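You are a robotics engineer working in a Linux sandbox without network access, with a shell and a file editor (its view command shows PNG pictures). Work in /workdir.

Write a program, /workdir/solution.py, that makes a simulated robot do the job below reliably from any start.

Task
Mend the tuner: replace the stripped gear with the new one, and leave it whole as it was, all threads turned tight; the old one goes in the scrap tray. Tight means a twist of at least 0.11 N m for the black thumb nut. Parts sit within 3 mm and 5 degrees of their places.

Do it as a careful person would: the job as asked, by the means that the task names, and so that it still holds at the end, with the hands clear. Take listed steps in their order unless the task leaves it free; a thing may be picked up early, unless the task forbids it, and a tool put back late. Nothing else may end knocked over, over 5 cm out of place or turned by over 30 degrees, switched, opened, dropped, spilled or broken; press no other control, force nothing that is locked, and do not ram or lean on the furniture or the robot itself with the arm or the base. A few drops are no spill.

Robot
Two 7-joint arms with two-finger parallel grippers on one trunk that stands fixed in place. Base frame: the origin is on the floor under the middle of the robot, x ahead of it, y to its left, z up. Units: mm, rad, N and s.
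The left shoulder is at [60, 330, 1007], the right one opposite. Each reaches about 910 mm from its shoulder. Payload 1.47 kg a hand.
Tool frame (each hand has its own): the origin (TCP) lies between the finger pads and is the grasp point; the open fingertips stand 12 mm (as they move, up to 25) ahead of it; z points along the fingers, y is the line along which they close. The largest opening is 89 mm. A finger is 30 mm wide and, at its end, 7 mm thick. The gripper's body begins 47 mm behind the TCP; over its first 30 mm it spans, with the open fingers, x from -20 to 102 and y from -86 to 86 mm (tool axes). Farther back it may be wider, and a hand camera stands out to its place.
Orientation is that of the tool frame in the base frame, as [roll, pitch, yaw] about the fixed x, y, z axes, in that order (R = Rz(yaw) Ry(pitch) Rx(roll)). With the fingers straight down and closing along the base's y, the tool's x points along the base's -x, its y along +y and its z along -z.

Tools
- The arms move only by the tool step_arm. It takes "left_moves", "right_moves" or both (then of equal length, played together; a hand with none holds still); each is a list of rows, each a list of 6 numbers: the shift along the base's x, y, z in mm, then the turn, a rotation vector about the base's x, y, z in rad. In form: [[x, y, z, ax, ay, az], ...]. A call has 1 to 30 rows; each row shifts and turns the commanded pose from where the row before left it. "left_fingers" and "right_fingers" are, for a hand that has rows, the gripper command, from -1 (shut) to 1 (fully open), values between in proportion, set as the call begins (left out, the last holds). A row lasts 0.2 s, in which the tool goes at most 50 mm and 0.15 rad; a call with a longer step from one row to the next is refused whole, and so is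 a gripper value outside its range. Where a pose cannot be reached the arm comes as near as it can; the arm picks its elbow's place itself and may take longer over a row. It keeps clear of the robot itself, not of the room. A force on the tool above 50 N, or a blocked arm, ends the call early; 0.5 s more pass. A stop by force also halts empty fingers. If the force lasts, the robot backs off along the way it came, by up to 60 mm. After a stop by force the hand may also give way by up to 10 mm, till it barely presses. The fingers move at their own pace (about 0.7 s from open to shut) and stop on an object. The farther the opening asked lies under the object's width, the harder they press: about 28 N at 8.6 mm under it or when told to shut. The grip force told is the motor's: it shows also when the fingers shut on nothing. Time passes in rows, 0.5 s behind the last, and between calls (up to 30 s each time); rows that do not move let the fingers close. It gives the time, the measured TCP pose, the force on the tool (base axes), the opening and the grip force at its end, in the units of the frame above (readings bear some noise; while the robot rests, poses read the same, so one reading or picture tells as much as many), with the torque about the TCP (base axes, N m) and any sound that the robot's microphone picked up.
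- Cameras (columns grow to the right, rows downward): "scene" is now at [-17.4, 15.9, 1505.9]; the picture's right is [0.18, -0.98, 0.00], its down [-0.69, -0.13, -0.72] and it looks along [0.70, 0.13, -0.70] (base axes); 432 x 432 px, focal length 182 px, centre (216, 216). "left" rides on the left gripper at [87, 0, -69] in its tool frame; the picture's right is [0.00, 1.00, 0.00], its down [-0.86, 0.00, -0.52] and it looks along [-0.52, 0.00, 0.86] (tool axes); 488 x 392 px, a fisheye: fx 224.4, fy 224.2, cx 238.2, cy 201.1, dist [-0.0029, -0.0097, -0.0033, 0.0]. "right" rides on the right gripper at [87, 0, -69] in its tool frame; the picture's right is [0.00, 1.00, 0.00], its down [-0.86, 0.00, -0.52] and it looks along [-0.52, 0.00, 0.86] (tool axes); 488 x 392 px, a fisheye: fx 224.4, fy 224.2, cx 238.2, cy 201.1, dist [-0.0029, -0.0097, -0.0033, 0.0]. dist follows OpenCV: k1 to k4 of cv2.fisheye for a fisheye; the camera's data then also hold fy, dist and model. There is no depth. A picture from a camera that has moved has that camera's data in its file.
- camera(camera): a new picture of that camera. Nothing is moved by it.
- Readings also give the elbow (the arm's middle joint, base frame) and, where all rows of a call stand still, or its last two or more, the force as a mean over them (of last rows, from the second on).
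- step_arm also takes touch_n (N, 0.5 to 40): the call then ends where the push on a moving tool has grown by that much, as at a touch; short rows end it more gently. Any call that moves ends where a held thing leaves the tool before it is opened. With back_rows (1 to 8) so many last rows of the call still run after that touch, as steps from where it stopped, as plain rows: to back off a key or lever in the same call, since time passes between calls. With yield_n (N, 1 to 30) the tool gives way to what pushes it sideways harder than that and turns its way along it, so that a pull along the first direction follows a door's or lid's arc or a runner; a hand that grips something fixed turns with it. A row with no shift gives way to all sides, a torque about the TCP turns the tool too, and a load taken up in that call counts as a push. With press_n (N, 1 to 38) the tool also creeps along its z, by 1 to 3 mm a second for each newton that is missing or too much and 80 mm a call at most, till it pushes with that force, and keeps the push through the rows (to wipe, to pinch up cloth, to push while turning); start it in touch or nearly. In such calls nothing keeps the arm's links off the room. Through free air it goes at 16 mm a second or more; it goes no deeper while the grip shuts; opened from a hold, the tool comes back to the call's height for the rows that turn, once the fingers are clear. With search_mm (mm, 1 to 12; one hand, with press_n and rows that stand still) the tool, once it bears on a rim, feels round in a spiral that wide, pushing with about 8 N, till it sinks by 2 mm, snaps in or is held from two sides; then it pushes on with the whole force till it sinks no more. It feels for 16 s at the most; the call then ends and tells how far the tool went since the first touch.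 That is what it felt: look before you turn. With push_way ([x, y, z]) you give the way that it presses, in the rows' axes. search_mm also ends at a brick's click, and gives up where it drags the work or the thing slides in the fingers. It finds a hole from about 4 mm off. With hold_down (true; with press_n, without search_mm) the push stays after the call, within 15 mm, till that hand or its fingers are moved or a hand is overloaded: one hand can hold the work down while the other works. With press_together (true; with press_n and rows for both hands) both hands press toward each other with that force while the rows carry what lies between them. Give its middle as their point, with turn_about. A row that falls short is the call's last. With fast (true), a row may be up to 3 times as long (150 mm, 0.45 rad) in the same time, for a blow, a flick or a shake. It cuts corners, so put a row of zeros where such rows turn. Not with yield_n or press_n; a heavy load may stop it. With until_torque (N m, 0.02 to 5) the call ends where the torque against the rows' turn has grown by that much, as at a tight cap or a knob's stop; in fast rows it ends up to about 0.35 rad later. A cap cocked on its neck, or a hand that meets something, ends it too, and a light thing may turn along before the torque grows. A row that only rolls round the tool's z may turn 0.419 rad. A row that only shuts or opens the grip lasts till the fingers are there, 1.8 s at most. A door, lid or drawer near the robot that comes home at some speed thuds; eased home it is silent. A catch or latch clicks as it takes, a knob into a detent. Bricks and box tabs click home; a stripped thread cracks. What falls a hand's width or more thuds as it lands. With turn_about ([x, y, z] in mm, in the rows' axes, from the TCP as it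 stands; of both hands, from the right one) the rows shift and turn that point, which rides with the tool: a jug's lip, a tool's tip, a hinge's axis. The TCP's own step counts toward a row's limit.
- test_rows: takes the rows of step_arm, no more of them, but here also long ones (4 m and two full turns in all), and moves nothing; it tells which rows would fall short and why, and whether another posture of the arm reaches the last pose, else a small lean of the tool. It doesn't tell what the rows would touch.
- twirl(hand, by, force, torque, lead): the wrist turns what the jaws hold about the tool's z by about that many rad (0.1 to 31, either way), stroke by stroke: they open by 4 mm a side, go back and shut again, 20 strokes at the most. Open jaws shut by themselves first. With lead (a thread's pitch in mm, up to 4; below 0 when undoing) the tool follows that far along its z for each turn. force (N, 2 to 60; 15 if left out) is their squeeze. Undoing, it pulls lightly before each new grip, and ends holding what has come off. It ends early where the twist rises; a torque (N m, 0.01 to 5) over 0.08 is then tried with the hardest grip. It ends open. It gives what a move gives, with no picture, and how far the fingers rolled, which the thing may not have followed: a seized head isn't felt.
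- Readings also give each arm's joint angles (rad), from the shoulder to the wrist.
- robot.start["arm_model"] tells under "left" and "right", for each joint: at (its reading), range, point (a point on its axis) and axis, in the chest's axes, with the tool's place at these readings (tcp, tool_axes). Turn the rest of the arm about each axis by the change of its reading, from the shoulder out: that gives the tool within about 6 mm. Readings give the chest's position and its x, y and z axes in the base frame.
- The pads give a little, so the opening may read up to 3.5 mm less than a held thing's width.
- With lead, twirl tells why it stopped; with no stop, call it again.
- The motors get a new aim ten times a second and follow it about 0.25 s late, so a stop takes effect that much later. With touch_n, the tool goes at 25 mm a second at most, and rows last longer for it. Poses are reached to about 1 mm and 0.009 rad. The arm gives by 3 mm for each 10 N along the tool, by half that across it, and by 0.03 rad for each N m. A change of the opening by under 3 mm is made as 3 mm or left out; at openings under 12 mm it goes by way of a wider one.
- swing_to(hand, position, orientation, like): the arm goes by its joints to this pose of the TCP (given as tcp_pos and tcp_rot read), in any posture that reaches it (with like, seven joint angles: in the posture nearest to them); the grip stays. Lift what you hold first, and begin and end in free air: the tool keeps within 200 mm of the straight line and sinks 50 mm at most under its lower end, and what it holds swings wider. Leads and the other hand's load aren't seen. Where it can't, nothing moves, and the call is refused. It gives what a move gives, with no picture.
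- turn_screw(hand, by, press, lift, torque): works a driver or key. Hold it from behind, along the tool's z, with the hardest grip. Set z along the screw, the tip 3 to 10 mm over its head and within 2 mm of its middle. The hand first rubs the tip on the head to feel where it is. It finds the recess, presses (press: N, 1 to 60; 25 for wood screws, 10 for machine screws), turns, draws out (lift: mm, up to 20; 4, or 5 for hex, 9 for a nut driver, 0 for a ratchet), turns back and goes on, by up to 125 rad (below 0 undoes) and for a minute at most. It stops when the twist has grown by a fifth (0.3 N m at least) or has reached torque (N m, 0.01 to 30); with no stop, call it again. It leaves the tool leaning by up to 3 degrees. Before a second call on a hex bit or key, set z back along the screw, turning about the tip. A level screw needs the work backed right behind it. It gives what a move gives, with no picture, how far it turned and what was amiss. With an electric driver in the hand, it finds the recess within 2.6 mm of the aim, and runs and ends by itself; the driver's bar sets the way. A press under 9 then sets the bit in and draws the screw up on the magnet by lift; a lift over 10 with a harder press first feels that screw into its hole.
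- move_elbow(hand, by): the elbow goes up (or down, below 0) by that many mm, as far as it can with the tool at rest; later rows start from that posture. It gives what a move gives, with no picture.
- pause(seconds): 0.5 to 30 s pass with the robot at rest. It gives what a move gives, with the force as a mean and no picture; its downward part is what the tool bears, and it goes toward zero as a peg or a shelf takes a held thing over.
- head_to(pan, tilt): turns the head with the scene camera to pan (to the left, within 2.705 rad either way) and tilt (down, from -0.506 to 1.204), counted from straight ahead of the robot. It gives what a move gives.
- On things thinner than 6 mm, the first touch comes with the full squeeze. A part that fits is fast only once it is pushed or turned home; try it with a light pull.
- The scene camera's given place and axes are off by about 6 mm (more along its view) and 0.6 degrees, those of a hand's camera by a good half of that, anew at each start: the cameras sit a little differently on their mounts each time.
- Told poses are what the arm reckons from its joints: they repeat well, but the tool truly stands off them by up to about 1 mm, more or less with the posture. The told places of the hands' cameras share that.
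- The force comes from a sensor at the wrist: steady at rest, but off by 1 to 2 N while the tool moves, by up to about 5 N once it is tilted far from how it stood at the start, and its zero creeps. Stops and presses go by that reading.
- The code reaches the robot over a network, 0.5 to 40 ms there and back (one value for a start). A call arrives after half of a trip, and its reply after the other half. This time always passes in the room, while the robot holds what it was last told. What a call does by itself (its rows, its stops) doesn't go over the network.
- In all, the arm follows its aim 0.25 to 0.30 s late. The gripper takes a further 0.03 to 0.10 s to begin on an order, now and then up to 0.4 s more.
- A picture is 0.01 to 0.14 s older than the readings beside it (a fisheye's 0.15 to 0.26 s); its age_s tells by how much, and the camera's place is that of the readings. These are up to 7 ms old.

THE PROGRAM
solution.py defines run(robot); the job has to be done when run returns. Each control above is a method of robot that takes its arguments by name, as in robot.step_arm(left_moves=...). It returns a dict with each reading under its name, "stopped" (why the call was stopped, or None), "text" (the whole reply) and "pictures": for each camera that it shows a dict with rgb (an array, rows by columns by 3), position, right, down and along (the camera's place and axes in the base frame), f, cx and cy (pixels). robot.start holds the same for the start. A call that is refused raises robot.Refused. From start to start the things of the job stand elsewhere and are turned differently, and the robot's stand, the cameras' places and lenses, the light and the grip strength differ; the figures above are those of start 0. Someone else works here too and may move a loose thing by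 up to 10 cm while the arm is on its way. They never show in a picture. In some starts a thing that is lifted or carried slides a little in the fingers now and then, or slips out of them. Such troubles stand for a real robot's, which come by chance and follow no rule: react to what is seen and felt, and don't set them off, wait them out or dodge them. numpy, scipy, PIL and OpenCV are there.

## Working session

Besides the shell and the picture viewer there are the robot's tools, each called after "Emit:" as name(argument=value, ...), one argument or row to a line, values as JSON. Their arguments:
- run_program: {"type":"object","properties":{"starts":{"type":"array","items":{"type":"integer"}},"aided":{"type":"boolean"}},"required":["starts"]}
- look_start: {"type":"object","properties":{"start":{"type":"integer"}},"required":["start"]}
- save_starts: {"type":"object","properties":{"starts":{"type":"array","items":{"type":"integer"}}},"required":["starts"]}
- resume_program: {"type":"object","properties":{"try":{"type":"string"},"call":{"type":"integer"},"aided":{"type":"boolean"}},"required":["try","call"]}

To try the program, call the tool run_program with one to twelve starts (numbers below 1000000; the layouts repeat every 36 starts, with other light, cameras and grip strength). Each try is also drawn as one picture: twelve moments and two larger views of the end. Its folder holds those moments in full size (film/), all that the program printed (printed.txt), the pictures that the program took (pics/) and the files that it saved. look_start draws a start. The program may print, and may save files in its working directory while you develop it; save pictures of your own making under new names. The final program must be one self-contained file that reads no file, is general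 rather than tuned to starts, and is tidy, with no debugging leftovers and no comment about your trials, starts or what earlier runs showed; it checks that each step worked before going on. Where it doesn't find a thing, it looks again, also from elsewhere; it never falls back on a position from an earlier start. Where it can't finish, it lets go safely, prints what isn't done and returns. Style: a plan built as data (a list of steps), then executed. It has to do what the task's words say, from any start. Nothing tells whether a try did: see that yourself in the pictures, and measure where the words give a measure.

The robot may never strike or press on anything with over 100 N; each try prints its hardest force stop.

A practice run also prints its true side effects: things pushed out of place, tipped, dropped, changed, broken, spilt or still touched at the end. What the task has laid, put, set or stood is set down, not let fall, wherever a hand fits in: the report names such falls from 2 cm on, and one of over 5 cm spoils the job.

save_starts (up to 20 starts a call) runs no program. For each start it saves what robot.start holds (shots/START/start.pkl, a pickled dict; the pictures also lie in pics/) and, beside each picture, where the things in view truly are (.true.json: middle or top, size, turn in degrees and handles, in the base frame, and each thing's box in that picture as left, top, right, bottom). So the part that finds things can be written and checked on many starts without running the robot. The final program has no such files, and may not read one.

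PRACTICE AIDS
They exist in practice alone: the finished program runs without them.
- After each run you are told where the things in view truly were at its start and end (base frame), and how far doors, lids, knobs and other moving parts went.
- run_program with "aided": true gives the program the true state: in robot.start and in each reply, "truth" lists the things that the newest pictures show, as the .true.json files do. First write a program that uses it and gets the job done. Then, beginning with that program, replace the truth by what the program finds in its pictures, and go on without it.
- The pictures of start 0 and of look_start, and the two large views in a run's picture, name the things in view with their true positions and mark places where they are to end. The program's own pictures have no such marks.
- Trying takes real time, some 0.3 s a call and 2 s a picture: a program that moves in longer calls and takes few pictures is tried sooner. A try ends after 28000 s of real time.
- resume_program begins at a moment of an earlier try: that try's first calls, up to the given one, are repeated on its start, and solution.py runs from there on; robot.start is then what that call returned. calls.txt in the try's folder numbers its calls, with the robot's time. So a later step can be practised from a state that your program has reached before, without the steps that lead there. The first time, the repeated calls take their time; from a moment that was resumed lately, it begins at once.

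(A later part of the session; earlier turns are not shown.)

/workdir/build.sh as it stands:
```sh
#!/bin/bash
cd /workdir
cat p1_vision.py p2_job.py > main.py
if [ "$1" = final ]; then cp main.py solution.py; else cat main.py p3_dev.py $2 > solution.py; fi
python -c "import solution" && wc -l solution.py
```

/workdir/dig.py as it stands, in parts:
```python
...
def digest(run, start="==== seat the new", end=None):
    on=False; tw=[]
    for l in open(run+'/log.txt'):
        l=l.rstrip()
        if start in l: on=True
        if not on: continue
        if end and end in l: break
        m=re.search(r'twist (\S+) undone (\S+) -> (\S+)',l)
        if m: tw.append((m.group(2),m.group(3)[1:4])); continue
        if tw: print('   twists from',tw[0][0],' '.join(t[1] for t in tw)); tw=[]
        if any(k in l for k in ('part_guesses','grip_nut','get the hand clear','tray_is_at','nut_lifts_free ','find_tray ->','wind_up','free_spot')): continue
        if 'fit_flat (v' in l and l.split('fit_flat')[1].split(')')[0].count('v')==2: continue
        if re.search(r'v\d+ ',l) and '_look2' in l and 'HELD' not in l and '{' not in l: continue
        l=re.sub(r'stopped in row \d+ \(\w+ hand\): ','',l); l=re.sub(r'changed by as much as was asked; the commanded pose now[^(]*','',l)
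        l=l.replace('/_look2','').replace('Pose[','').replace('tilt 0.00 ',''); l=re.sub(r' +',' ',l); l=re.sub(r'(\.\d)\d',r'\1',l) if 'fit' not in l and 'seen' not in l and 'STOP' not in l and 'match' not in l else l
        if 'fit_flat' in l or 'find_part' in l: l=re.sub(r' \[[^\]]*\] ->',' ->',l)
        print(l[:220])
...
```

Emit:
run_program(
  starts=[100,101,102,103,104,105,106,107,108,109],
  aided=false,
)

```text
start 100: the program ran to its end; ended at 406 s after 226 calls; force stops 0; side effects: none; picture: runs/041_start100/film.png
truly, at the start (base frame, mm): new gear middle [370.0, 4.0, 865.0], turned 81.0 degrees; black thumb nut middle [495.0, 28.0, 914.0], turned -135.0 degrees; stripped gear middle [495.0, 28.0, 905.0], turned -135.0 degrees; scrap tray inside top [632.0, 135.0, 864.0], turned -124.0 degrees; drill chuck middle [651.0, -240.0, 1137.0], turned to 0.0 degrees (shut 0.0, open 360.0); open gear tuner middle [471.0, 40.0, 893.0], turned -135.0 degrees; drill feed lever middle [599.0, -303.0, 1306.0], turned to -0.0 degrees (shut 0.0, open 100.0); maple chip middle [460.0, -262.0, 864.0], turned -158.0 degrees; scrap tray middle [632.0, 135.0, 871.0], turned -124.0 degrees; walnut chip middle [636.0, -49.0, 865.0], turned -146.0 degrees
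truly, at the end (base frame, mm): new gear middle [495.0, 28.0, 905.0], turned 43.0 degrees; black thumb nut middle [495.0, 28.0, 914.0], turned 18.0 degrees; stripped gear middle [633.0, 134.0, 869.0], turned 162.0 degrees; scrap tray inside top [632.0, 135.0, 864.0], turned -124.0 degrees; open gear tuner middle [471.0, 41.0, 893.0], turned -136.0 degrees; drill feed lever middle [599.0, -303.0, 1306.0], turned to -0.0 degrees (shut 0.0, open 100.0); maple chip middle [460.0, -262.0, 864.0], turned -158.0 degrees; drill switch middle [611.0, -201.0, 1249.0], turned to -12.0 degrees (shut -12.0, open 12.0); drill chuck middle [651.0, -240.0, 1137.0], turned to 0.0 degrees (shut 0.0, open 360.0); drill quill middle [651.0, -240.0, 1210.0], slid to -0.0 (shut 0.0, open 60.0); scrap tray middle [632.0, 135.0, 871.0], turned -124.0 degrees
truly, parts that move: drill chuck turns from 0 (shut) to 360 (open) degrees: 0 at the start, 0 to 0 on the way, 0 at the end; drill feed lever turns from 0 (shut) to 100 (open) degrees: -0 at the start, -0 to -0 on the way, -0 at the end; drill switch turns from -12 (shut) to 12 (open) degrees: -12 at the start, -12 to -12 on the way, -12 at the end; drill quill slides from 0 (shut) to 60 (open) mm: -0 at the start, -0 to -0 on the way, -0 at the end; beige wood slides from 0 (shut) to 15 (open) mm: 0 at the start, 0 to 0 on the way, 0 at the end; beige wood slides from 0 (shut) to 4 (open) mm: 0 at the start, 0 to 0 on the way, 0 at the end
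The tuner is mended.

start 101: the program ran to its end; ended at 458 s after 253 calls; force stops 1, the hardest at 50 N; side effects: none; picture: runs/041_start101/film.png
truly, at the start (base frame, mm): new gear middle [339.0, -91.0, 865.0], turned -127.0 degrees; black thumb nut middle [530.0, -7.0, 914.0], turned -135.0 degrees; stripped gear middle [530.0, -7.0, 905.0], turned -135.0 degrees; scrap tray inside top [660.0, 72.0, 864.0], turned -103.0 degrees; drill switch middle [646.0, -236.0, 1249.0], turned to -12.0 degrees (shut -12.0, open 12.0); drill feed lever middle [634.0, -338.0, 1306.0], turned to -0.0 degrees (shut 0.0, open 100.0); drill quill middle [686.0, -276.0, 1210.0], slid to -0.0 (shut 0.0, open 60.0); drill chuck middle [686.0, -276.0, 1137.0], turned to 0.0 degrees (shut 0.0, open 360.0); open gear tuner middle [506.0, 5.0, 893.0], turned -135.0 degrees; maple chip middle [495.0, -297.0, 864.0], turned -158.0 degrees
truly, at the end (base frame, mm): new gear middle [531.0, -7.0, 905.0], turned -136.0 degrees; black thumb nut middle [531.0, -7.0, 914.0], turned -12.0 degrees; stripped gear middle [660.0, 71.0, 869.0], turned 156.0 degrees; scrap tray inside top [660.0, 72.0, 864.0], turned -103.0 degrees; open gear tuner middle [507.0, 5.0, 893.0], turned -136.0 degrees; maple chip middle [495.0, -297.0, 864.0], turned -158.0 degrees; drill feed lever middle [634.0, -338.0, 1306.0], turned to -0.0 degrees (shut 0.0, open 100.0); drill switch middle [646.0, -236.0, 1249.0], turned to -12.0 degrees (shut -12.0, open 12.0); drill chuck middle [686.0, -276.0, 1137.0], turned to 0.0 degrees (shut 0.0, open 360.0); drill quill middle [686.0, -276.0, 1210.0], slid to -0.0 (shut 0.0, open 60.0); scrap tray middle [660.0, 72.0, 871.0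], turned -103.0 degrees
truly, parts that move: drill switch turns from -12 (shut) to 12 (open) degrees: -12 at the start, -12 to -12 on the way, -12 at the end; drill feed lever turns from 0 (shut) to 100 (open) degrees: -0 at the start, -0 to -0 on the way, -0 at the end; drill quill slides from 0 (shut) to 60 (open) mm: -0 at the start, -0 to -0 on the way, -0 at the end; drill chuck turns from 0 (shut) to 360 (open) degrees: 0 at the start, 0 to 0 on the way, 0 at the end; beige wood slides from 0 (shut) to 15 (open) mm: 0 at the start, 0 to 0 on the way, 0 at the end; beige wood slides from 0 (shut) to 4 (open) mm: 0 at the start, 0 to 0 on the way, 0 at the end
seat the new gear: the new gear has moved
The tuner is mended.

start 102: the program ran to its end; ended at 422 s after 238 calls; force stops 0; side effects: none; picture: runs/041_start102/film.png
truly, at the start (base frame, mm): new gear middle [595.0, 13.0, 865.0], turned -71.0 degrees; black thumb nut middle [601.0, -78.0, 914.0], turned -135.0 degrees; stripped gear middle [601.0, -78.0, 905.0], turned -135.0 degrees; scrap tray inside top [542.0, -214.0, 864.0], turned -120.0 degrees; scrap tray middle [542.0, -214.0, 871.0], turned -120.0 degrees; open gear tuner middle [577.0, -66.0, 893.0], turned -135.0 degrees; drill feed lever middle [705.0, -409.0, 1306.0], turned to -0.0 degrees (shut 0.0, open 100.0); maple chip middle [566.0, -368.0, 864.0], turned -158.0 degrees; drill quill middle [757.0, -346.0, 1210.0], slid to -0.0 (shut 0.0, open 60.0); drill chuck middle [757.0, -346.0, 1137.0], turned to 0.0 degrees (shut 0.0, open 360.0)
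truly, at the end (base frame, mm): new gear middle [601.0, -78.0, 905.0], turned -137.0 degrees; black thumb nut middle [601.0, -78.0, 914.0], turned -5.0 degrees; stripped gear middle [543.0, -214.0, 869.0], turned -167.0 degrees; scrap tray inside top [542.0, -214.0, 864.0], turned -120.0 degrees; scrap tray middle [542.0, -214.0, 871.0], turned -120.0 degrees; open gear tuner middle [577.0, -65.0, 893.0], turned -136.0 degrees; maple chip middle [566.0, -368.0, 864.0], turned -158.0 degrees; drill switch middle [717.0, -307.0, 1249.0], turned to -12.0 degrees (shut -12.0, open 12.0); drill chuck middle [757.0, -346.0, 1137.0], turned to 0.0 degrees (shut 0.0, open 360.0); drill quill middle [757.0, -346.0, 1210.0], slid to -0.0 (shut 0.0, open 60.0); drill feed lever middle [705.0, -409.0, 1306.0], turned to -0.0 degrees (shut 0.0, open 100.0)
truly, parts that move: drill feed lever turns from 0 (shut) to 100 (open) degrees: -0 at the start, -0 to -0 on the way, -0 at the end; drill quill slides from 0 (shut) to 60 (open) mm: -0 at the start, -0 to -0 on the way, -0 at the end; drill chuck turns from 0 (shut) to 360 (open) degrees: 0 at the start, 0 to 0 on the way, 0 at the end; drill switch turns from -12 (shut) to 12 (open) degrees: -12 at the start, -12 to -12 on the way, -12 at the end; beige wood slides from 0 (shut) to 15 (open) mm: 0 at the start, 0 to 0 on the way, 0 at the end; beige wood slides from 0 (shut) to 4 (open) mm: 0 at the start, 0 to 0 on the way, 0 at the end
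take the thumb nut off and lay it aside: the part slipped out of the fingers
The tuner is mended.

start 103: the program ran to its end; ended at 528 s after 282 calls; force stops 0; side effects: none; picture: runs/041_start103/film.png
truly, at the start (base frame, mm): new gear middle [752.0, 35.0, 865.0], turned 53.0 degrees; black thumb nut middle [636.0, 28.0, 914.0], turned -135.0 degrees; stripped gear middle [636.0, 28.0, 905.0], turned -135.0 degrees; scrap tray inside top [712.0, 152.0, 864.0], turned -138.0 degrees; maple chip middle [601.0, -262.0, 864.0], turned -158.0 degrees; open gear tuner middle [612.0, 40.0, 893.0], turned -135.0 degrees; drill switch middle [752.0, -201.0, 1249.0], turned to -12.0 degrees (shut -12.0, open 12.0); drill feed lever middle [740.0, -303.0, 1306.0], turned to -0.0 degrees (shut 0.0, open 100.0)
truly, at the end (base frame, mm): new gear middle [637.0, 28.0, 905.0], turned 44.0 degrees; black thumb nut middle [637.0, 28.0, 914.0], turned 14.0 degrees; stripped gear middle [714.0, 151.0, 869.0], turned 165.0 degrees; scrap tray inside top [712.0, 152.0, 864.0], turned -138.0 degrees; open gear tuner middle [613.0, 41.0, 893.0], turned -136.0 degrees; maple chip middle [601.0, -262.0, 864.0], turned -158.0 degrees; scrap tray middle [712.0, 152.0, 871.0], turned -138.0 degrees
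truly, parts that move: drill switch turns from -12 (shut) to 12 (open) degrees: -12 at the start, -12 to -12 on the way, -12 at the end; drill feed lever turns from 0 (shut) to 100 (open) degrees: -0 at the start, -0 to -0 on the way, -0 at the end; drill chuck turns from 0 (shut) to 360 (open) degrees: 0 at the start, 0 to 0 on the way, 0 at the end; drill quill slides from 0 (shut) to 60 (open) mm: -0 at the start, -0 to -0 on the way, -0 at the end; beige wood slides from 0 (shut) to 15 (open) mm: 0 at the start, 0 to 0 on the way, 0 at the end; beige wood slides from 0 (shut) to 4 (open) mm: 0 at the start, 0 to 0 on the way, 0 at the end
screw the thumb nut on tight: the thumb nut has moved
screw the thumb nut on tight: the thumb nut has moved
The tuner is mended.

start 104: the program ran to its end; ended at 446 s after 255 calls; force stops 0; side effects: none; picture: runs/041_start104/film.png
truly, at the start (base frame, mm): new gear middle [410.0, 88.0, 865.0], turned 87.0 degrees; black thumb nut middle [566.0, 99.0, 914.0], turned -135.0 degrees; stripped gear middle [566.0, 99.0, 905.0], turned -135.0 degrees; scrap tray inside top [457.0, -32.0, 864.0], turned 72.0 degrees; drill feed lever middle [670.0, -232.0, 1306.0], turned to -0.0 degrees (shut 0.0, open 100.0); scrap tray middle [457.0, -32.0, 871.0], turned 72.0 degrees; drill chuck middle [721.0, -170.0, 1137.0], turned to 0.0 degrees (shut 0.0, open 360.0); open gear tuner middle [541.0, 111.0, 893.0], turned -135.0 degrees; maple chip middle [530.0, -191.0, 864.0], turned -158.0 degrees
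truly, at the end (base frame, mm): new gear middle [566.0, 99.0, 905.0], turned 136.0 degrees; black thumb nut middle [566.0, 99.0, 914.0], turned -22.0 degrees; stripped gear middle [457.0, -32.0, 869.0], turned 138.0 degrees; scrap tray inside top [457.0, -32.0, 864.0], turned 72.0 degrees; open gear tuner middle [542.0, 111.0, 893.0], turned -136.0 degrees; scrap tray middle [457.0, -32.0, 871.0], turned 72.0 degrees; maple chip middle [530.0, -191.0, 864.0], turned -158.0 degrees; drill feed lever middle [670.0, -232.0, 1306.0], turned to -0.0 degrees (shut 0.0, open 100.0)
truly, parts that move: drill feed lever turns from 0 (shut) to 100 (open) degrees: -0 at the start, -0 to -0 on the way, -0 at the end; drill chuck turns from 0 (shut) to 360 (open) degrees: 0 at the start, 0 to 0 on the way, 0 at the end; drill quill slides from 0 (shut) to 60 (open) mm: -0 at the start, -0 to -0 on the way, -0 at the end; drill switch turns from -12 (shut) to 12 (open) degrees: -12 at the start, -12 to -12 on the way, -12 at the end; beige wood slides from 0 (shut) to 15 (open) mm: 0 at the start, 0 to 0 on the way, 0 at the end; beige wood slides from 0 (shut) to 4 (open) mm: 0 at the start, 0 to 0 on the way, 0 at the end
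The tuner is mended.

start 105: the program ran to its end; ended at 414 s after 227 calls; force stops 0; side effects: none; picture: runs/041_start105/film.png
truly, at the start (base frame, mm): new gear middle [431.0, -111.0, 865.0], turned 170.0 degrees; black thumb nut middle [601.0, -7.0, 914.0], turned -135.0 degrees; stripped gear middle [601.0, -7.0, 905.0], turned -135.0 degrees; scrap tray inside top [718.0, 59.0, 864.0], turned -168.0 degrees; open gear tuner middle [577.0, 5.0, 893.0], turned -135.0 degrees; maple chip middle [566.0, -297.0, 864.0], turned -158.0 degrees; drill feed lever middle [705.0, -338.0, 1306.0], turned to -0.0 degrees (shut 0.0, open 100.0)
truly, at the end (base frame, mm): new gear middle [601.0, -7.0, 905.0], turned 131.0 degrees; black thumb nut middle [601.0, -7.0, 914.0], turned 14.0 degrees; stripped gear middle [719.0, 59.0, 869.0], turned 158.0 degrees; scrap tray inside top [718.0, 59.0, 864.0], turned -168.0 degrees; open gear tuner middle [577.0, 5.0, 893.0], turned -136.0 degrees; maple chip middle [566.0, -297.0, 864.0], turned -158.0 degrees; drill feed lever middle [705.0, -338.0, 1306.0], turned to -0.0 degrees (shut 0.0, open 100.0)
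truly, parts that move: drill feed lever turns from 0 (shut) to 100 (open) degrees: -0 at the start, -0 to -0 on the way, -0 at the end; drill switch turns from -12 (shut) to 12 (open) degrees: -12 at the start, -12 to -12 on the way, -12 at the end; drill chuck turns from 0 (shut) to 360 (open) degrees: 0 at the start, 0 to 0 on the way, 0 at the end; drill quill slides from 0 (shut) to 60 (open) mm: -0 at the start, -0 to -0 on the way, -0 at the end; beige wood slides from 0 (shut) to 15 (open) mm: 0 at the start, 0 to 0 on the way, 0 at the end
The tuner is mended.

start 106: the program ran to its end; ended at 411 s after 227 calls; force stops 0; side effects: none; picture: runs/041_start106/film.png
truly, at the start (base frame, mm): new gear middle [419.0, -218.0, 865.0], turned -25.0 degrees; black thumb nut middle [601.0, -148.0, 914.0], turned -135.0 degrees; stripped gear middle [601.0, -148.0, 905.0], turned -135.0 degrees; scrap tray inside top [719.0, -12.0, 864.0], turned -107.0 degrees; open gear tuner middle [577.0, -136.0, 893.0], turned -135.0 degrees; maple chip middle [566.0, -438.0, 864.0], turned -158.0 degrees; drill switch middle [717.0, -378.0, 1249.0], turned to -12.0 degrees (shut -12.0, open 12.0)
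truly, at the end (base frame, mm): new gear middle [601.0, -149.0, 905.0], turned -46.0 degrees; black thumb nut middle [601.0, -149.0, 914.0], turned -8.0 degrees; stripped gear middle [720.0, -13.0, 869.0], turned -154.0 degrees; scrap tray inside top [719.0, -12.0, 864.0], turned -107.0 degrees; open gear tuner middle [577.0, -136.0, 893.0], turned -136.0 degrees; drill switch middle [717.0, -378.0, 1249.0], turned to -12.0 degrees (shut -12.0, open 12.0); maple chip middle [566.0, -438.0, 864.0], turned -158.0 degrees
truly, parts that move: drill switch turns from -12 (shut) to 12 (open) degrees: -12 at the start, -12 to -12 on the way, -12 at the end; drill chuck turns from 0 (shut) to 360 (open) degrees: 0 at the start, 0 to 0 on the way, 0 at the end; drill quill slides from 0 (shut) to 60 (open) mm: -0 at the start, -0 to -0 on the way, -0 at the end; drill feed lever turns from 0 (shut) to 100 (open) degrees: -0 at the start, -0 to -0 on the way, -0 at the end; beige wood slides from 0 (shut) to 15 (open) mm: 0 at the start, 0 to 0 on the way, 0 at the end; beige wood slides from 0 (shut) to 4 (open) mm: 0 at the start, 0 to 0 on the way, 0 at the end
The tuner is mended.

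start 107: the program ran to its end; ended at 397 s after 226 calls; force stops 0; side effects: none; picture: runs/041_start107/film.png
truly, at the start (base frame, mm): new gear middle [554.0, -122.0, 865.0], turned 165.0 degrees; black thumb nut middle [566.0, 28.0, 914.0], turned -135.0 degrees; stripped gear middle [566.0, 28.0, 905.0], turned -135.0 degrees; scrap tray inside top [664.0, 127.0, 864.0], turned -121.0 degrees; drill feed lever middle [670.0, -303.0, 1306.0], turned to -0.0 degrees (shut 0.0, open 100.0); drill chuck middle [721.0, -240.0, 1137.0], turned to 0.0 degrees (shut 0.0, open 360.0); open gear tuner middle [541.0, 40.0, 893.0], turned -135.0 degrees; maple chip middle [530.0, -262.0, 864.0], turned -158.0 degrees
truly, at the end (base frame, mm): new gear middle [566.0, 28.0, 905.0], turned 134.0 degrees; black thumb nut middle [566.0, 28.0, 914.0], turned 18.0 degrees; stripped gear middle [665.0, 127.0, 869.0], turned 161.0 degrees; scrap tray inside top [664.0, 127.0, 864.0], turned -121.0 degrees; open gear tuner middle [542.0, 41.0, 893.0], turned -136.0 degrees; maple chip middle [530.0, -262.0, 864.0], turned -158.0 degrees; scrap tray middle [664.0, 127.0, 871.0], turned -121.0 degrees; drill feed lever middle [670.0, -303.0, 1306.0], turned to -0.0 degrees (shut 0.0, open 100.0); drill switch middle [682.0, -201.0, 1249.0], turned to -12.0 degrees (shut -12.0, open 12.0)
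truly, parts that move: drill feed lever turns from 0 (shut) to 100 (open) degrees: -0 at the start, -0 to -0 on the way, -0 at the end; drill chuck turns from 0 (shut) to 360 (open) degrees: 0 at the start, 0 to 0 on the way, 0 at the end; drill switch turns from -12 (shut) to 12 (open) degrees: -12 at the start, -12 to -12 on the way, -12 at the end; drill quill slides from 0 (shut) to 60 (open) mm: -0 at the start, -0 to -0 on the way, -0 at the end; beige wood slides from 0 (shut) to 15 (open) mm: 0 at the start, 0 to 0 on the way, 0 at the end
The tuner is mended.

start 108: the program ran to its end; ended at 438 s after 244 calls; force stops 0; side effects: none; picture: runs/041_start108/film.png
truly, at the start (base frame, mm): new gear middle [483.0, -13.0, 865.0], turned 122.0 degrees; black thumb nut middle [601.0, 64.0, 914.0], turned -135.0 degrees; stripped gear middle [601.0, 64.0, 905.0], turned -135.0 degrees; scrap tray inside top [731.0, 137.0, 864.0], turned -140.0 degrees; open gear tuner middle [577.0, 76.0, 893.0], turned -135.0 degrees; maple chip middle [566.0, -226.0, 864.0], turned -158.0 degrees; drill chuck middle [757.0, -205.0, 1137.0], turned to 0.0 degrees (shut 0.0, open 360.0)
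truly, at the end (base frame, mm): new gear middle [601.0, 63.0, 905.0], turned 134.0 degrees; black thumb nut middle [601.0, 63.0, 914.0], turned 13.0 degrees; stripped gear middle [732.0, 135.0, 869.0], turned 164.0 degrees; scrap tray inside top [731.0, 137.0, 864.0], turned -140.0 degrees; open gear tuner middle [577.0, 76.0, 893.0], turned -136.0 degrees; maple chip middle [566.0, -226.0, 864.0], turned -158.0 degrees
truly, parts that move: drill chuck turns from 0 (shut) to 360 (open) degrees: 0 at the start, 0 to 0 on the way, 0 at the end; drill feed lever turns from 0 (shut) to 100 (open) degrees: -0 at the start, -0 to -0 on the way, -0 at the end; drill quill slides from 0 (shut) to 60 (open) mm: -0 at the start, -0 to -0 on the way, -0 at the end; drill switch turns from -12 (shut) to 12 (open) degrees: -12 at the start, -12 to -12 on the way, -12 at the end; beige wood slides from 0 (shut) to 15 (open) mm: 0 at the start, 0 to 0 on the way, 0 at the end; beige wood slides from 0 (shut) to 4 (open) mm: 0 at the start, 0 to 0 on the way, 0 at the end
seat the new gear: the new gear has moved
The tuner is mended.

start 109: the program ran to its end; ended at 454 s after 258 calls; force stops 0; side effects: none; picture: runs/041_start109/film.png
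truly, at the start (base frame, mm): new gear middle [566.0, -227.0, 865.0], turned 173.0 degrees; black thumb nut middle [566.0, -42.0, 914.0], turned -135.0 degrees; stripped gear middle [566.0, -42.0, 905.0], turned -135.0 degrees; scrap tray inside top [686.0, 102.0, 864.0], turned -134.0 degrees; drill switch middle [682.0, -271.0, 1249.0], turned to -12.0 degrees (shut -12.0, open 12.0); open gear tuner middle [541.0, -30.0, 893.0], turned -135.0 degrees; drill feed lever middle [670.0, -373.0, 1306.0], turned to -0.0 degrees (shut 0.0, open 100.0); maple chip middle [530.0, -332.0, 864.0], turned -158.0 degrees; drill quill middle [721.0, -311.0, 1210.0], slid to -0.0 (shut 0.0, open 60.0); drill chuck middle [721.0, -311.0, 1137.0], turned to 0.0 degrees (shut 0.0, open 360.0)
truly, at the end (base frame, mm): new gear middle [566.0, -43.0, 905.0], turned 133.0 degrees; black thumb nut middle [566.0, -43.0, 914.0], turned -12.0 degrees; stripped gear middle [685.0, 101.0, 869.0], turned -145.0 degrees; scrap tray inside top [686.0, 102.0, 864.0], turned -134.0 degrees; open gear tuner middle [542.0, -30.0, 893.0], turned -136.0 degrees; drill switch middle [682.0, -271.0, 1249.0], turned to -12.0 degrees (shut -12.0, open 12.0); maple chip middle [530.0, -332.0, 864.0], turned -158.0 degrees; drill chuck middle [721.0, -311.0, 1137.0], turned to 0.0 degrees (shut 0.0, open 360.0); drill quill middle [721.0, -311.0, 1210.0], slid to -0.0 (shut 0.0, open 60.0); drill feed lever middle [670.0, -373.0, 1306.0], turned to -0.0 degrees (shut 0.0, open 100.0)
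truly, parts that move: drill switch turns from -12 (shut) to 12 (open) degrees: -12 at the start, -12 to -12 on the way, -12 at the end; drill feed lever turns from 0 (shut) to 100 (open) degrees: -0 at the start, -0 to -0 on the way, -0 at the end; drill quill slides from 0 (shut) to 60 (open) mm: -0 at the start, -0 to -0 on the way, -0 at the end; drill chuck turns from 0 (shut) to 360 (open) degrees: 0 at the start, 0 to 0 on the way, 0 at the end; beige wood slides from 0 (shut) to 15 (open) mm: 0 at the start, 0 to 0 on the way, 0 at the end; beige wood slides from 0 (shut) to 4 (open) mm: 0 at the start, 0 to 0 on the way, 0 at the end
seat the new gear: the new gear has moved
The tuner is mended.
```

```bash
cd /workdir; cp solution.py final_v1.py; ls runs/041_start101 runs/041_start101/film; grep -n -i "stop\|force" runs/041_start101/calls.txt | head; awk '{print $2}' runs/041_start101/calls.txt | tr '\n' ' ' | cut -c1-2000; ls runs/041_start101/pics | wc -l
```

```text
runs/041_start101:
calls.txt
film
film.png
pics
printed.txt
solution.py

runs/041_start101/film:
00_0s.png
01_25s.png
02_52s.png
03_77s.png
04_108s.png
05_138s.png
06_167s.png
07_212s.png
08_265s.png
09_329s.png
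10_386s.png
11_458s.png
1.8 3.5 3.6 3.6 3.7 7.6 10.7 12.9 13.0 14.6 14.6 19.2 19.3 25.1 25.1 27.7 27.7 39.9 41.0 46.9 48.3 49.5 52.2 53.4 60.0 61.6 61.6 65.2 65.9 67.1 67.1 68.7 69.9 69.9 71.5 72.7 72.7 74.3 75.5 75.5 77.5 90.1 90.2 91.6 93.4 94.5 95.7 96.5 97.5 100.8 101.9 102.9 103.7 104.4 105.2 108.4 109.3 112.7 113.9 115.1 118.4 119.4 122.8 124.0 124.9 128.3 129.3 132.7 133.8 134.8 138.3 139.2 142.6 143.8 145.2 148.5 149.5 152.9 154.1 155.0 158.4 159.4 162.7 163.9 164.9 166.8 167.8 169.8 171.0 171.9 175.3 176.9 178.5 179.8 181.3 182.9 184.9 187.8 188.8 190.8 192.4 192.4 194.0 194.0 198.7 198.7 201.7 201.8 203.4 204.6 206.6 207.5 208.9 211.9 211.9 213.1 214.5 216.5 219.1 220.0 222.0 223.6 223.6 225.0 225.0 229.2 229.3 236.0 236.7 236.8 238.4 238.4 246.9 247.8 250.6 250.6 252.2 253.8 255.5 255.6 262.2 263.0 263.0 264.6 264.6 266.3 266.3 267.7 267.8 276.0 278.7 278.8 281.4 282.6 282.6 285.2 285.2 288.1 288.2 290.6 294.9 297.9 298.8 300.2 301.8 301.8 303.5 307.7 309.1 310.6 310.7 312.3 312.3 314.5 317.3 317.3 319.4 320.6 320.6 322.7 324.3 324.3 326.4 328.8 330.7 332.1 333.3 338.3 338.3 339.9 341.7 342.9 346.0 347.6 348.5 351.7 352.7 355.9 357.1 358.1 361.3 362.2 365.4 366.6 367.8 371.1 372.5 375.8 377.0 378.2 381.4 382.7 385.9 387.1 388.3 391.4 392.8 396.0 397.2 398.1 401.3 402.7 406.0 407.2 408.4 409.3 416.0 422.6 424.6 425.3 426.1 426.9 427.6 428.4 429.2 432.2 432.9 433.7 434.5 435.3 436.0 436.8 437.6 438.6 439.9 446.3 446.3 448.0 450.8 452.0 453.4 456.3 457.5 
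90
```

View /workdir/runs/041_start101/film.png

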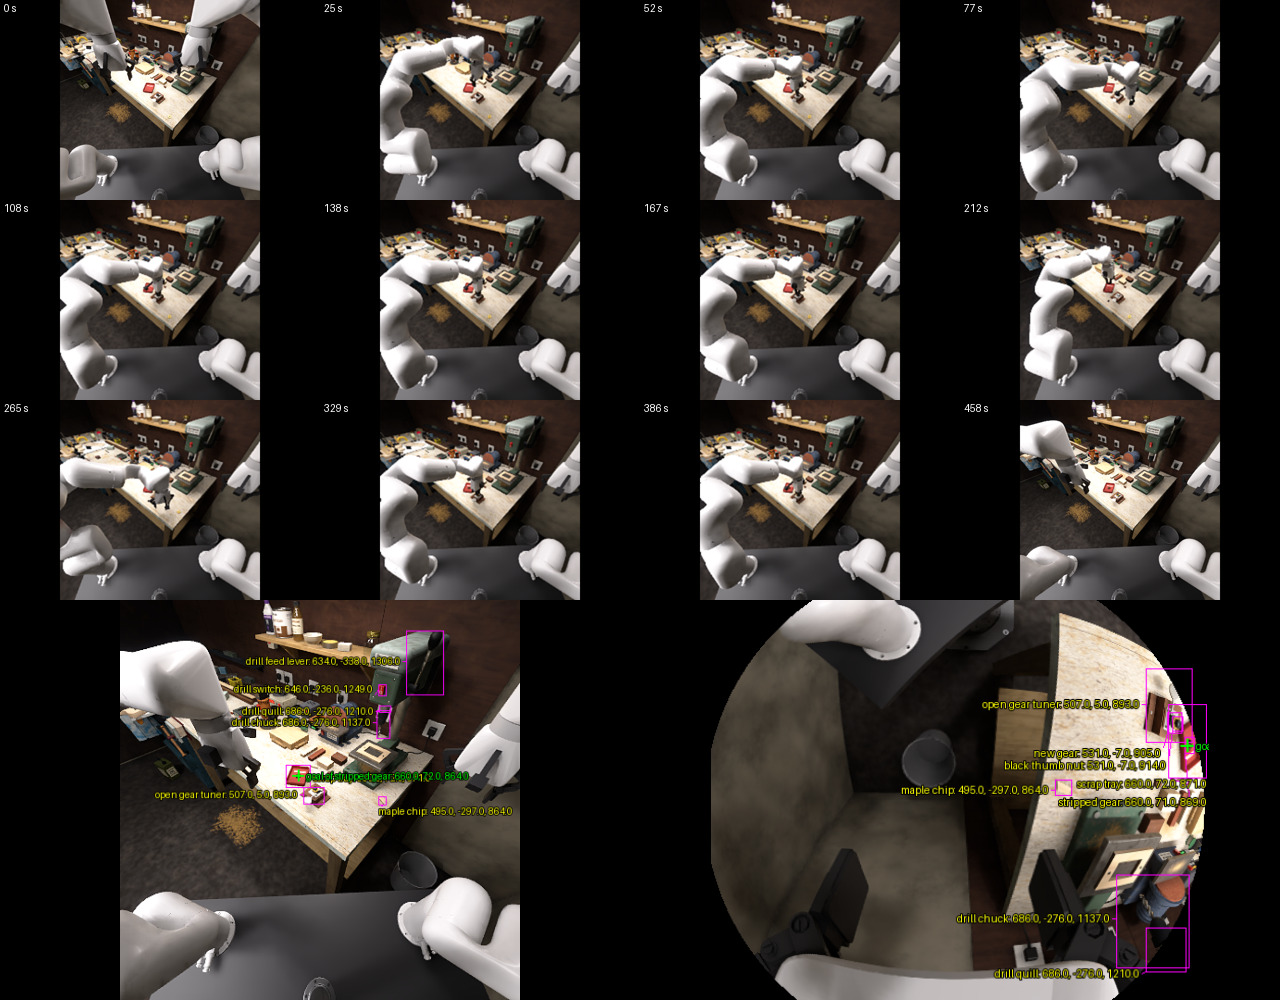

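```bash
cd /workdir && ./build.sh dev
```

```text
1653 solution.py
```

Emit:
run_program(
  starts=[101],
  aided=true,
)

```text
start 101: the program ran to its end; ended at 435 s after 245 calls; force stops 0; side effects: none; picture: runs/042_start101/film.png
truly, at the start (base frame, mm): new gear middle [339.0, -91.0, 865.0], turned -127.0 degrees; black thumb nut middle [530.0, -7.0, 914.0], turned -135.0 degrees; stripped gear middle [530.0, -7.0, 905.0], turned -135.0 degrees; scrap tray inside top [660.0, 72.0, 864.0], turned -103.0 degrees; drill switch middle [646.0, -236.0, 1249.0], turned to -12.0 degrees (shut -12.0, open 12.0); drill feed lever middle [634.0, -338.0, 1306.0], turned to -0.0 degrees (shut 0.0, open 100.0); drill quill middle [686.0, -276.0, 1210.0], slid to -0.0 (shut 0.0, open 60.0); drill chuck middle [686.0, -276.0, 1137.0], turned to 0.0 degrees (shut 0.0, open 360.0); open gear tuner middle [506.0, 5.0, 893.0], turned -135.0 degrees; maple chip middle [495.0, -297.0, 864.0], turned -158.0 degrees
truly, at the end (base frame, mm): new gear middle [530.0, -7.0, 905.0], turned -136.0 degrees; black thumb nut middle [531.0, -7.0, 914.0], turned 3.0 degrees; stripped gear middle [659.0, 70.0, 869.0], turned 157.0 degrees; scrap tray inside top [660.0, 72.0, 864.0], turned -103.0 degrees; open gear tuner middle [507.0, 5.0, 893.0], turned -136.0 degrees; maple chip middle [495.0, -297.0, 864.0], turned -158.0 degrees; drill feed lever middle [634.0, -338.0, 1306.0], turned to -0.0 degrees (shut 0.0, open 100.0); drill switch middle [646.0, -236.0, 1249.0], turned to -12.0 degrees (shut -12.0, open 12.0); drill chuck middle [686.0, -276.0, 1137.0], turned to 0.0 degrees (shut 0.0, open 360.0); drill quill middle [686.0, -276.0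, 1210.0], slid to -0.0 (shut 0.0, open 60.0); scrap tray middle [660.0, 72.0, 871.0], turned -103.0 degrees
truly, parts that move: drill switch turns from -12 (shut) to 12 (open) degrees: -12 at the start, -12 to -12 on the way, -12 at the end; drill feed lever turns from 0 (shut) to 100 (open) degrees: -0 at the start, -0 to -0 on the way, -0 at the end; drill quill slides from 0 (shut) to 60 (open) mm: -0 at the start, -0 to -0 on the way, -0 at the end; drill chuck turns from 0 (shut) to 360 (open) degrees: 0 at the start, 0 to 0 on the way, 0 at the end; beige wood slides from 0 (shut) to 15 (open) mm: 0 at the start, 0 to 0 on the way, 0 at the end; beige wood slides from 0 (shut) to 4 (open) mm: 0 at the start, 0 to 0 on the way, 0 at the end
The tuner is mended.
t=435 real=437
```

```bash
cd /workdir; cp final_v1.py solution.py; python - <<'EOF'
def L(r):
    x=[l.split() for l in open(f"runs/{r}/calls.txt")]
    t=[0]+[float(a[1]) for a in x]
    return [(int(a[0]),a[3][0],round(t[i+1]-t[i],1)) for i,a in enumerate(x)]
a,b=L("041_start101"),L("042_start101")
print("A",' '.join(f"{n}{k}{d}" for n,k,d in a[92:190]))
print("B",' '.join(f"{n}{k}{d}" for n,k,d in b[92:182]))
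EOF
grep "====\|STOP\|lower_onto\|feel_for" runs/042_start101/log.txt | sed 's/stopped in row//; s/the force on the tool changed by as much as was asked; the commanded pose now[^(]*//' | cut -c1-150
```

```text
A 93s1.6 94s1.3 95s1.5 96s1.6 97s2.0 98s2.9 99s1.0 100s2.0 101s1.6 102c0.0 103s1.6 104c0.0 105s4.7 106c0.0 107s3.0 108c0.1 109s1.6 110s1.2 111s2.0 112s0.9 113s1.4 114s3.0 115c0.0 116s1.2 117s1.4 118s2.0 119s2.6 120s0.9 121s2.0 122s1.6 123c0.0 124s1.4 125c0.0 126s4.2 127c0.1 128s6.7 129s0.7 130c0.1 131s1.6 132c0.0 133s8.5 134s0.9 135s2.8 136c0.0 137s1.6 138s1.6 139s1.7 140c0.1 141s6.6 142s0.8 143c0.0 144s1.6 145c0.0 146s1.7 147c0.0 148s1.4 149c0.1 150s8.2 151s2.7 152c0.1 153s2.6 154s1.2 155c0.0 156s2.6 157c0.0 158s2.9 159c0.1 160s2.4 161s4.3 162s3.0 163s0.9 164s1.4 165s1.6 166c0.0 167s1.7 168s4.2 169s1.4 170s1.5 171c0.1 172s1.6 173c0.0 174s2.2 175s2.8 176c0.0 177s2.1 178s1.2 179c0.0 180s2.1 181s1.6 182c0.0 183s2.1 184s2.4 185s1.9 186s1.4 187s1.2 188s5.0 189c0.0 190s1.6
B 93s1.5 94s1.3 95s1.6 96s1.6 97s1.9 98s3.0 99s0.9 100s2.0 101s2.0 102c0.0 103s1.6 104c0.0 105s4.3 106c0.0 107s3.0 108c0.1 109s1.6 110s1.2 111s2.0 112s1.1 113s1.4 114s3.0 115c0.0 116s1.2 117s1.4 118s2.0 119s2.8 120s0.9 121s2.0 122s1.4 123c0.0 124s1.4 125c0.0 126s4.1 127c0.0 128s6.7 129s0.8 130c0.0 131s1.6 132c0.0 133s8.1 134s1.0 135s2.7 136c0.1 137s2.5 138s1.2 139c0.0 140s2.6 141c0.1 142s2.8 143c0.0 144s2.7 145s4.4 146s3.1 147s1.0 148s1.3 149s1.6 150c0.0 151s1.7 152s4.0 153s1.4 154s1.5 155c0.1 156s1.4 157c0.0 158s2.2 159s2.8 160c0.0 161s2.1 162s1.0 163c0.0 164s2.1 165s1.6 166c0.0 167s2.1 168s2.3 169s2.0 170s1.0 171s1.1 172s5.0 173c0.1 174s1.6 175s1.9 176s1.1 177s3.2 178s1.6 179s0.9 180s3.4 181s1.0 182s3.4
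   0.0 #0 ==== find the tuner
  14.2 #11 ==== survey the bench
  26.9 #17 ==== feel the tuner's height
  45.4 #20 STOP  27 (left hand): ([533.9, -4.6, 942.4], [0.1, -0.1, 0.4], [0.01, -0.01, 0.0])
  50.6 #23 STOP  11 (left hand): ([532.6, -4.5, 942.3], [0.0, -0.2, 0.5], [0.02, -0.01, 0.0])
  51.8 #24 ==== calibrate the hand's camera
  75.8 #41 ==== take the thumb nut off and lay it aside
 185.6 #98 STOP  12 (left hand): ([500.5, 72.5, 885.5], [-0.5, 0.0, 0.3], [0.02, -0.08, -0.01])
 192.1 #104 ==== put the stripped gear in the scrap tray
 217.2 #119 STOP  11 (left hand): ([662.2, 68.6, 890.0], [-0.4, 0.0, 0.3], [0.03, -0.07, -0.01])
 222.9 #125 ==== seat the new gear
 257.2 #143 v27 lower_onto_stud/_look2 tcp [533.4  -5.6 950.8] yaw 3.95 open 27.6 q [ 0.26  0.43 -0.18] HELD [-4.08 -0.79 21.8 ] tilt 0 twist -0.6 {ne
 264.3 #145 STOP  19 (left hand): ([533.5, -4.8, 933.7], [-0.2, 2.4, 0.5], [0.06, -0.07, -0.03])
 264.3 lower_onto_stud  38.00 3 -> 47.27
 267.4 #146 STOP  10 (left hand): it sank and bears again, or is held from two sides; the commanded pose is now t ([533.2, -4.5, 926.3], [-0.7, 0.7, 0
 267.4 feel_for_hole  6 3 -> 39.87
 277.0 #152 STOP  17 (left hand): ([534.0, -6.6, 935.1], [-0.5, 0.2, 0.4], [0.03, -0.07, -0.01])
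 278.4 #153 ==== screw the thumb nut on tight
 293.2 #166 v33 lower_onto_stud/_look2 tcp [530.3  -8.5 950. ] yaw 3.93 open 17.5 q [ 0.34  0.34 -0.14] HELD [ 0.19 -0.53 22.  ] tilt 0 twist -39.1 {n
 297.6 #168 STOP  9 (left hand): ([530.5, -7.9, 940.8], [-0.5, 0.2, 0.2], [0.0, -0.15, 0.0])
 297.6 lower_onto_stud  52.00 2 -> 54.70
 310.3 #175 STOP  7 (left hand): ([533.5, -6.9, 947.7], [-0.7, 0.3, 0.6], [0.0, -0.06, -0.01])
 397.3 #213 STOP  8 (left hand): the torque grew by the amount asked; the commanded pose is now the measured one ([530.9, -7.4, 937.9], [-1.0, 1.0, -0
 428.5 #241 STOP  11 (left hand): ([533.8, -5.4, 943.3], [-0.5, 0.2, 0.3], [0.0, -0.09, -0.01])
 429.6 #242 ==== take the hands away
```

```bash
cd /workdir && cat > solution.py <<'EOF'
def run(robot):
    s = robot.start
    print(s["clock"], s.get("stopped"), s["left_tcp_pos"], s["left_ft_force"])
EOF
```

```text
(no output)
```

Emit:
resume_program(
  try="041_start101",
  call=162,
  aided=true,
)

```text
start 101: the program ran to its end; ended at 298 s after 0 calls; force stops 0; side effects: tn gear is still touched; picture: runs/043_start101/film.png
truly, at the start (base frame, mm): new gear middle [339.0, -91.0, 865.0], turned -127.0 degrees; black thumb nut middle [530.0, -7.0, 914.0], turned -135.0 degrees; stripped gear middle [530.0, -7.0, 905.0], turned -135.0 degrees; scrap tray inside top [660.0, 72.0, 864.0], turned -103.0 degrees; drill switch middle [646.0, -236.0, 1249.0], turned to -12.0 degrees (shut -12.0, open 12.0); drill feed lever middle [634.0, -338.0, 1306.0], turned to -0.0 degrees (shut 0.0, open 100.0); drill quill middle [686.0, -276.0, 1210.0], slid to -0.0 (shut 0.0, open 60.0); drill chuck middle [686.0, -276.0, 1137.0], turned to 0.0 degrees (shut 0.0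, open 360.0); open gear tuner middle [506.0, 5.0, 893.0], turned -135.0 degrees; maple chip middle [495.0, -297.0, 864.0], turned -158.0 degrees
truly, at the end (base frame, mm): new gear middle [530.0, -8.0, 905.0], turned -134.0 degrees; black thumb nut middle [500.0, 72.0, 864.0], turned 0.0 degrees; stripped gear middle [660.0, 71.0, 869.0], turned 156.0 degrees; scrap tray inside top [660.0, 72.0, 864.0], turned -103.0 degrees; open gear tuner middle [506.0, 4.0, 893.0], turned -135.0 degrees; scrap tray middle [660.0, 72.0, 871.0], turned -103.0 degrees; walnut chip middle [672.0, -85.0, 865.0], turned -146.0 degrees; maple chip middle [732.0, -10.0, 865.0], turned -116.0 degrees; maple heel block middle [742.0, -63.0, 875.0], turned -135.0 degrees; walnut heel block middle [774.0, -138.0, 875.0], turned -135.0 degrees; mahogany brace middle [822.0, -23.0, 869.0], turned -135.0 degrees; maple chip middle [495.0, -297.0, 864.0], turned -158.0 degrees; maple brace middle [857.0, 20.0, 869.0], turned -135.0 degrees; beige wood middle [857.0, -58.0, 869.0], slid to 0.0 (shut 0.0, open 4.0); drill chuck middle [686.0, -276.0, 1137.0], turned to 0.0 degrees (shut 0.0, open 360.0); drill feed lever middle [634.0, -338.0, 1306.0], turned to -0.0 degrees (shut 0.0, open 100.0)
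truly, parts that move: drill switch turns from -12 (shut) to 12 (open) degrees: -12 at the start, -12 to -12 on the way, -12 at the end; drill feed lever turns from 0 (shut) to 100 (open) degrees: -0 at the start, -0 to -0 on the way, -0 at the end; drill quill slides from 0 (shut) to 60 (open) mm: -0 at the start, -0 to -0 on the way, -0 at the end; drill chuck turns from 0 (shut) to 360 (open) degrees: 0 at the start, 0 to 0 on the way, 0 at the end; sander switch turns from -12 (shut) to 12 (open) degrees: -12 at the start, -12 to -12 on the way, -12 at the end; beige wood slides from 0 (shut) to 4 (open) mm: 0 at the start, 0 to 0 on the way, 0 at the end
297.9 stopped in row 10 (left hand): it sank and bears again, or is held from two sides; the commanded pose is now the measured one [533.3, -4.6, 926.5] [-0.2, 0.3, 0.6]
```

```bash
cd /workdir && cp final_v1.py solution.py; python - <<'EOF'
def L(r):
    x=[l.split() for l in open(f"runs/{r}/calls.txt")]
    t=[0]+[float(a[1]) for a in x]
    return [(int(a[0]),a[3][0],round(t[i+1]-t[i],1)) for i,a in enumerate(x)]
a,b=L("041_start101"),L("042_start101")
print([(x,y[2]) for x,y in zip(a[:92],b[:92]) if abs(x[2]-y[2])>0.25])
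print([(x,y[2]) for x,y in zip(a[182:],b[174:]) if abs(x[2]-y[2])>0.25])
EOF
```

```text
[((6, 's', 3.9), 3.6), ((12, 's', 4.6), 4.3), ((18, 's', 12.2), 11.3), ((42, 's', 12.6), 11.7), ((47, 's', 1.2), 1.5), ((72, 's', 0.9), 1.2), ((75, 's', 1.4), 0.9)]
[((184, 's', 2.4), 1.1), ((185, 's', 1.9), 3.2), ((187, 's', 1.2), 0.9), ((188, 's', 5.0), 3.4), ((189, 'c', 0.0), 1.0), ((190, 's', 1.6), 3.4), ((191, 's', 1.8), 1.1), ((193, 's', 3.1), 3.4), ((194, 's', 1.6), 0.9), ((195, 's', 0.9), 3.4), ((196, 's', 3.2), 1.2), ((200, 's', 1.0), 3.4), ((201, 's', 3.2), 1.2), ((205, 's', 1.2), 3.3), ((206, 's', 3.3), 1.2), ((207, 's', 1.4), 1.0), ((209, 's', 1.2), 0.9), ((210, 's', 1.2), 3.4), ((211, 's', 3.2), 1.2), ((212, 's', 1.3), 0.9), ((213, 's', 3.2), 3.5), ((215, 's', 1.2), 3.4), ((216, 's', 3.1), 1.1), ((217, 's', 1.4), 1.0), ((218, 's', 3.2), 1.0), ((219, 's', 1.2), 10.9), ((220, 's', 0.9), 6.6), ((221, 's', 3.2), 2.3), ((222, 's', 1.4), 0.7), ((223, 's', 3.3), 0.8), ((224, 's', 1.2), 0.8), ((225, 's', 1.2), 0.8), ((227, 's', 6.7), 0.8), ((228, 's', 6.6), 0.8), ((229, 's', 2.0), 0.7), ((234, 's', 0.8), 1.6), ((236, 's', 3.0), 0.7), ((244, 's', 1.0), 1.7), ((246, 's', 6.4), 6.0)]
```

```bash
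cd /workdir && cat > solution.py <<'EOF'
def run(robot):
    s = robot.start
    print(s["text"][:900])
EOF
sed -n 226,247p runs/041_start101/calls.txt | tr '\n' ';'; grep "twist\|grip_nut" runs/042_start101/log.txt | tail -32 | cut -c1-120
```

```text
226 409.3 s step_arm;227 416.0 s step_arm;228 422.6 s step_arm;229 424.6 s step_arm;230 425.3 s step_arm;231 426.1 s step_arm;232 426.9 s step_arm;233 427.6 s step_arm;234 428.4 s step_arm;235 429.2 s step_arm;236 432.2 s step_arm;237 432.9 s step_arm;238 433.7 s step_arm;239 434.5 s step_arm;240 435.3 s step_arm;241 436.0 s step_arm;242 436.8 s step_arm;243 437.6 s step_arm;244 438.6 s step_arm;245 439.9 s step_arm;246 446.3 s step_arm;247 446.3 s camera; 257.2 #143 v27 lower_onto_stud/_look2 tcp [533.4  -5.6 950.8] yaw 3.95 open 27.6 q [ 0.26  0.43 -0.18] HELD [-4.08 -0.7
 289.5 #163 v32 take/_look2 tcp [500.9  71.9 886.1] yaw 3.78 open 17.5 q [ 0.21  0.34 -0.1 ] HELD [ 0.1  -0.03 22.1 ] ti
 293.2 #166 v33 lower_onto_stud/_look2 tcp [530.3  -8.5 950. ] yaw 3.93 open 17.5 q [ 0.34  0.34 -0.14] HELD [ 0.19 -0.5
 317.1 #179 grip_nut undone 35.2 tcp [531.   -9.  940.8] open 17.5 grasp 27.8 F [-0.4  0.1  0. ] unloaded [-0.1  -0.01]
 327.0 #184 grip_nut undone 30.0 tcp [530.5  -8.8 940.6] open 17.5 grasp 27.9 F [0.1 0.4 0.1] unloaded [-0.05 -0.01]
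 336.9 #189 grip_nut undone 24.8 tcp [530.3  -8.8 940.5] open 17.5 grasp 28.4 F [-0.5  1.6  0.1] unloaded [-0.08 -0.01]
 346.7 #194 grip_nut undone 19.6 tcp [530.9  -9.4 939.3] open 17.8 grasp 27.8 F [ 0.2  0.6 -0.1] unloaded [-0.09 -0.01]
 356.6 #199 grip_nut undone 14.4 tcp [530.4  -9.  939.1] open 17.8 grasp 28.1 F [ 0.1  0.7 -0.1] unloaded [-0.14 -0.01]
 366.5 #204 grip_nut undone 9.2 tcp [530.6  -9.4 938.4] open 17.8 grasp 27.8 F [0.5 0.3 0.2] unloaded [-0.12 -0.01]
 376.5 #209 grip_nut undone 4.0 tcp [530.6  -9.3 937.3] open 17.8 grasp 28.0 F [0.2 0.7 0. ] unloaded [-0.06 -0.02]
 398.0 twist -0.03 undone 0.16 -> 0.067
 398.8 twist -0.03 undone 0.14 -> 0.067
 399.6 twist -0.03 undone 0.11 -> 0.067
 400.4 twist -0.03 undone 0.09 -> 0.107
 401.1 twist -0.03 undone 0.06 -> 0.127
 401.9 twist -0.03 undone 0.04 -> 0.107
 402.7 twist -0.03 undone 0.01 -> 0.107
 403.4 twist -0.03 undone -0.01 -> 0.107
 404.2 twist -0.03 undone -0.04 -> 0.087
 405.0 twist -0.03 undone -0.06 -> 0.077
 405.8 twist -0.03 undone -0.09 -> 0.067
 406.5 twist -0.03 undone -0.11 -> 0.057
 408.1 twist -0.03 undone -0.14 -> 0.037
 408.9 twist -0.03 undone -0.16 -> 0.067
 409.6 twist -0.03 undone -0.19 -> 0.087
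 410.4 twist -0.03 undone -0.21 -> 0.117
 411.2 twist -0.03 undone -0.24 -> 0.127
 412.0 twist -0.03 undone -0.26 -> 0.127
 412.7 twist -0.03 undone -0.29 -> 0.137
 413.5 twist -0.03 undone -0.31 -> 0.137
 414.3 twist -0.03 undone -0.34 -> 0.157
 415.1 twist -0.03 undone -0.36 -> 0.167
```

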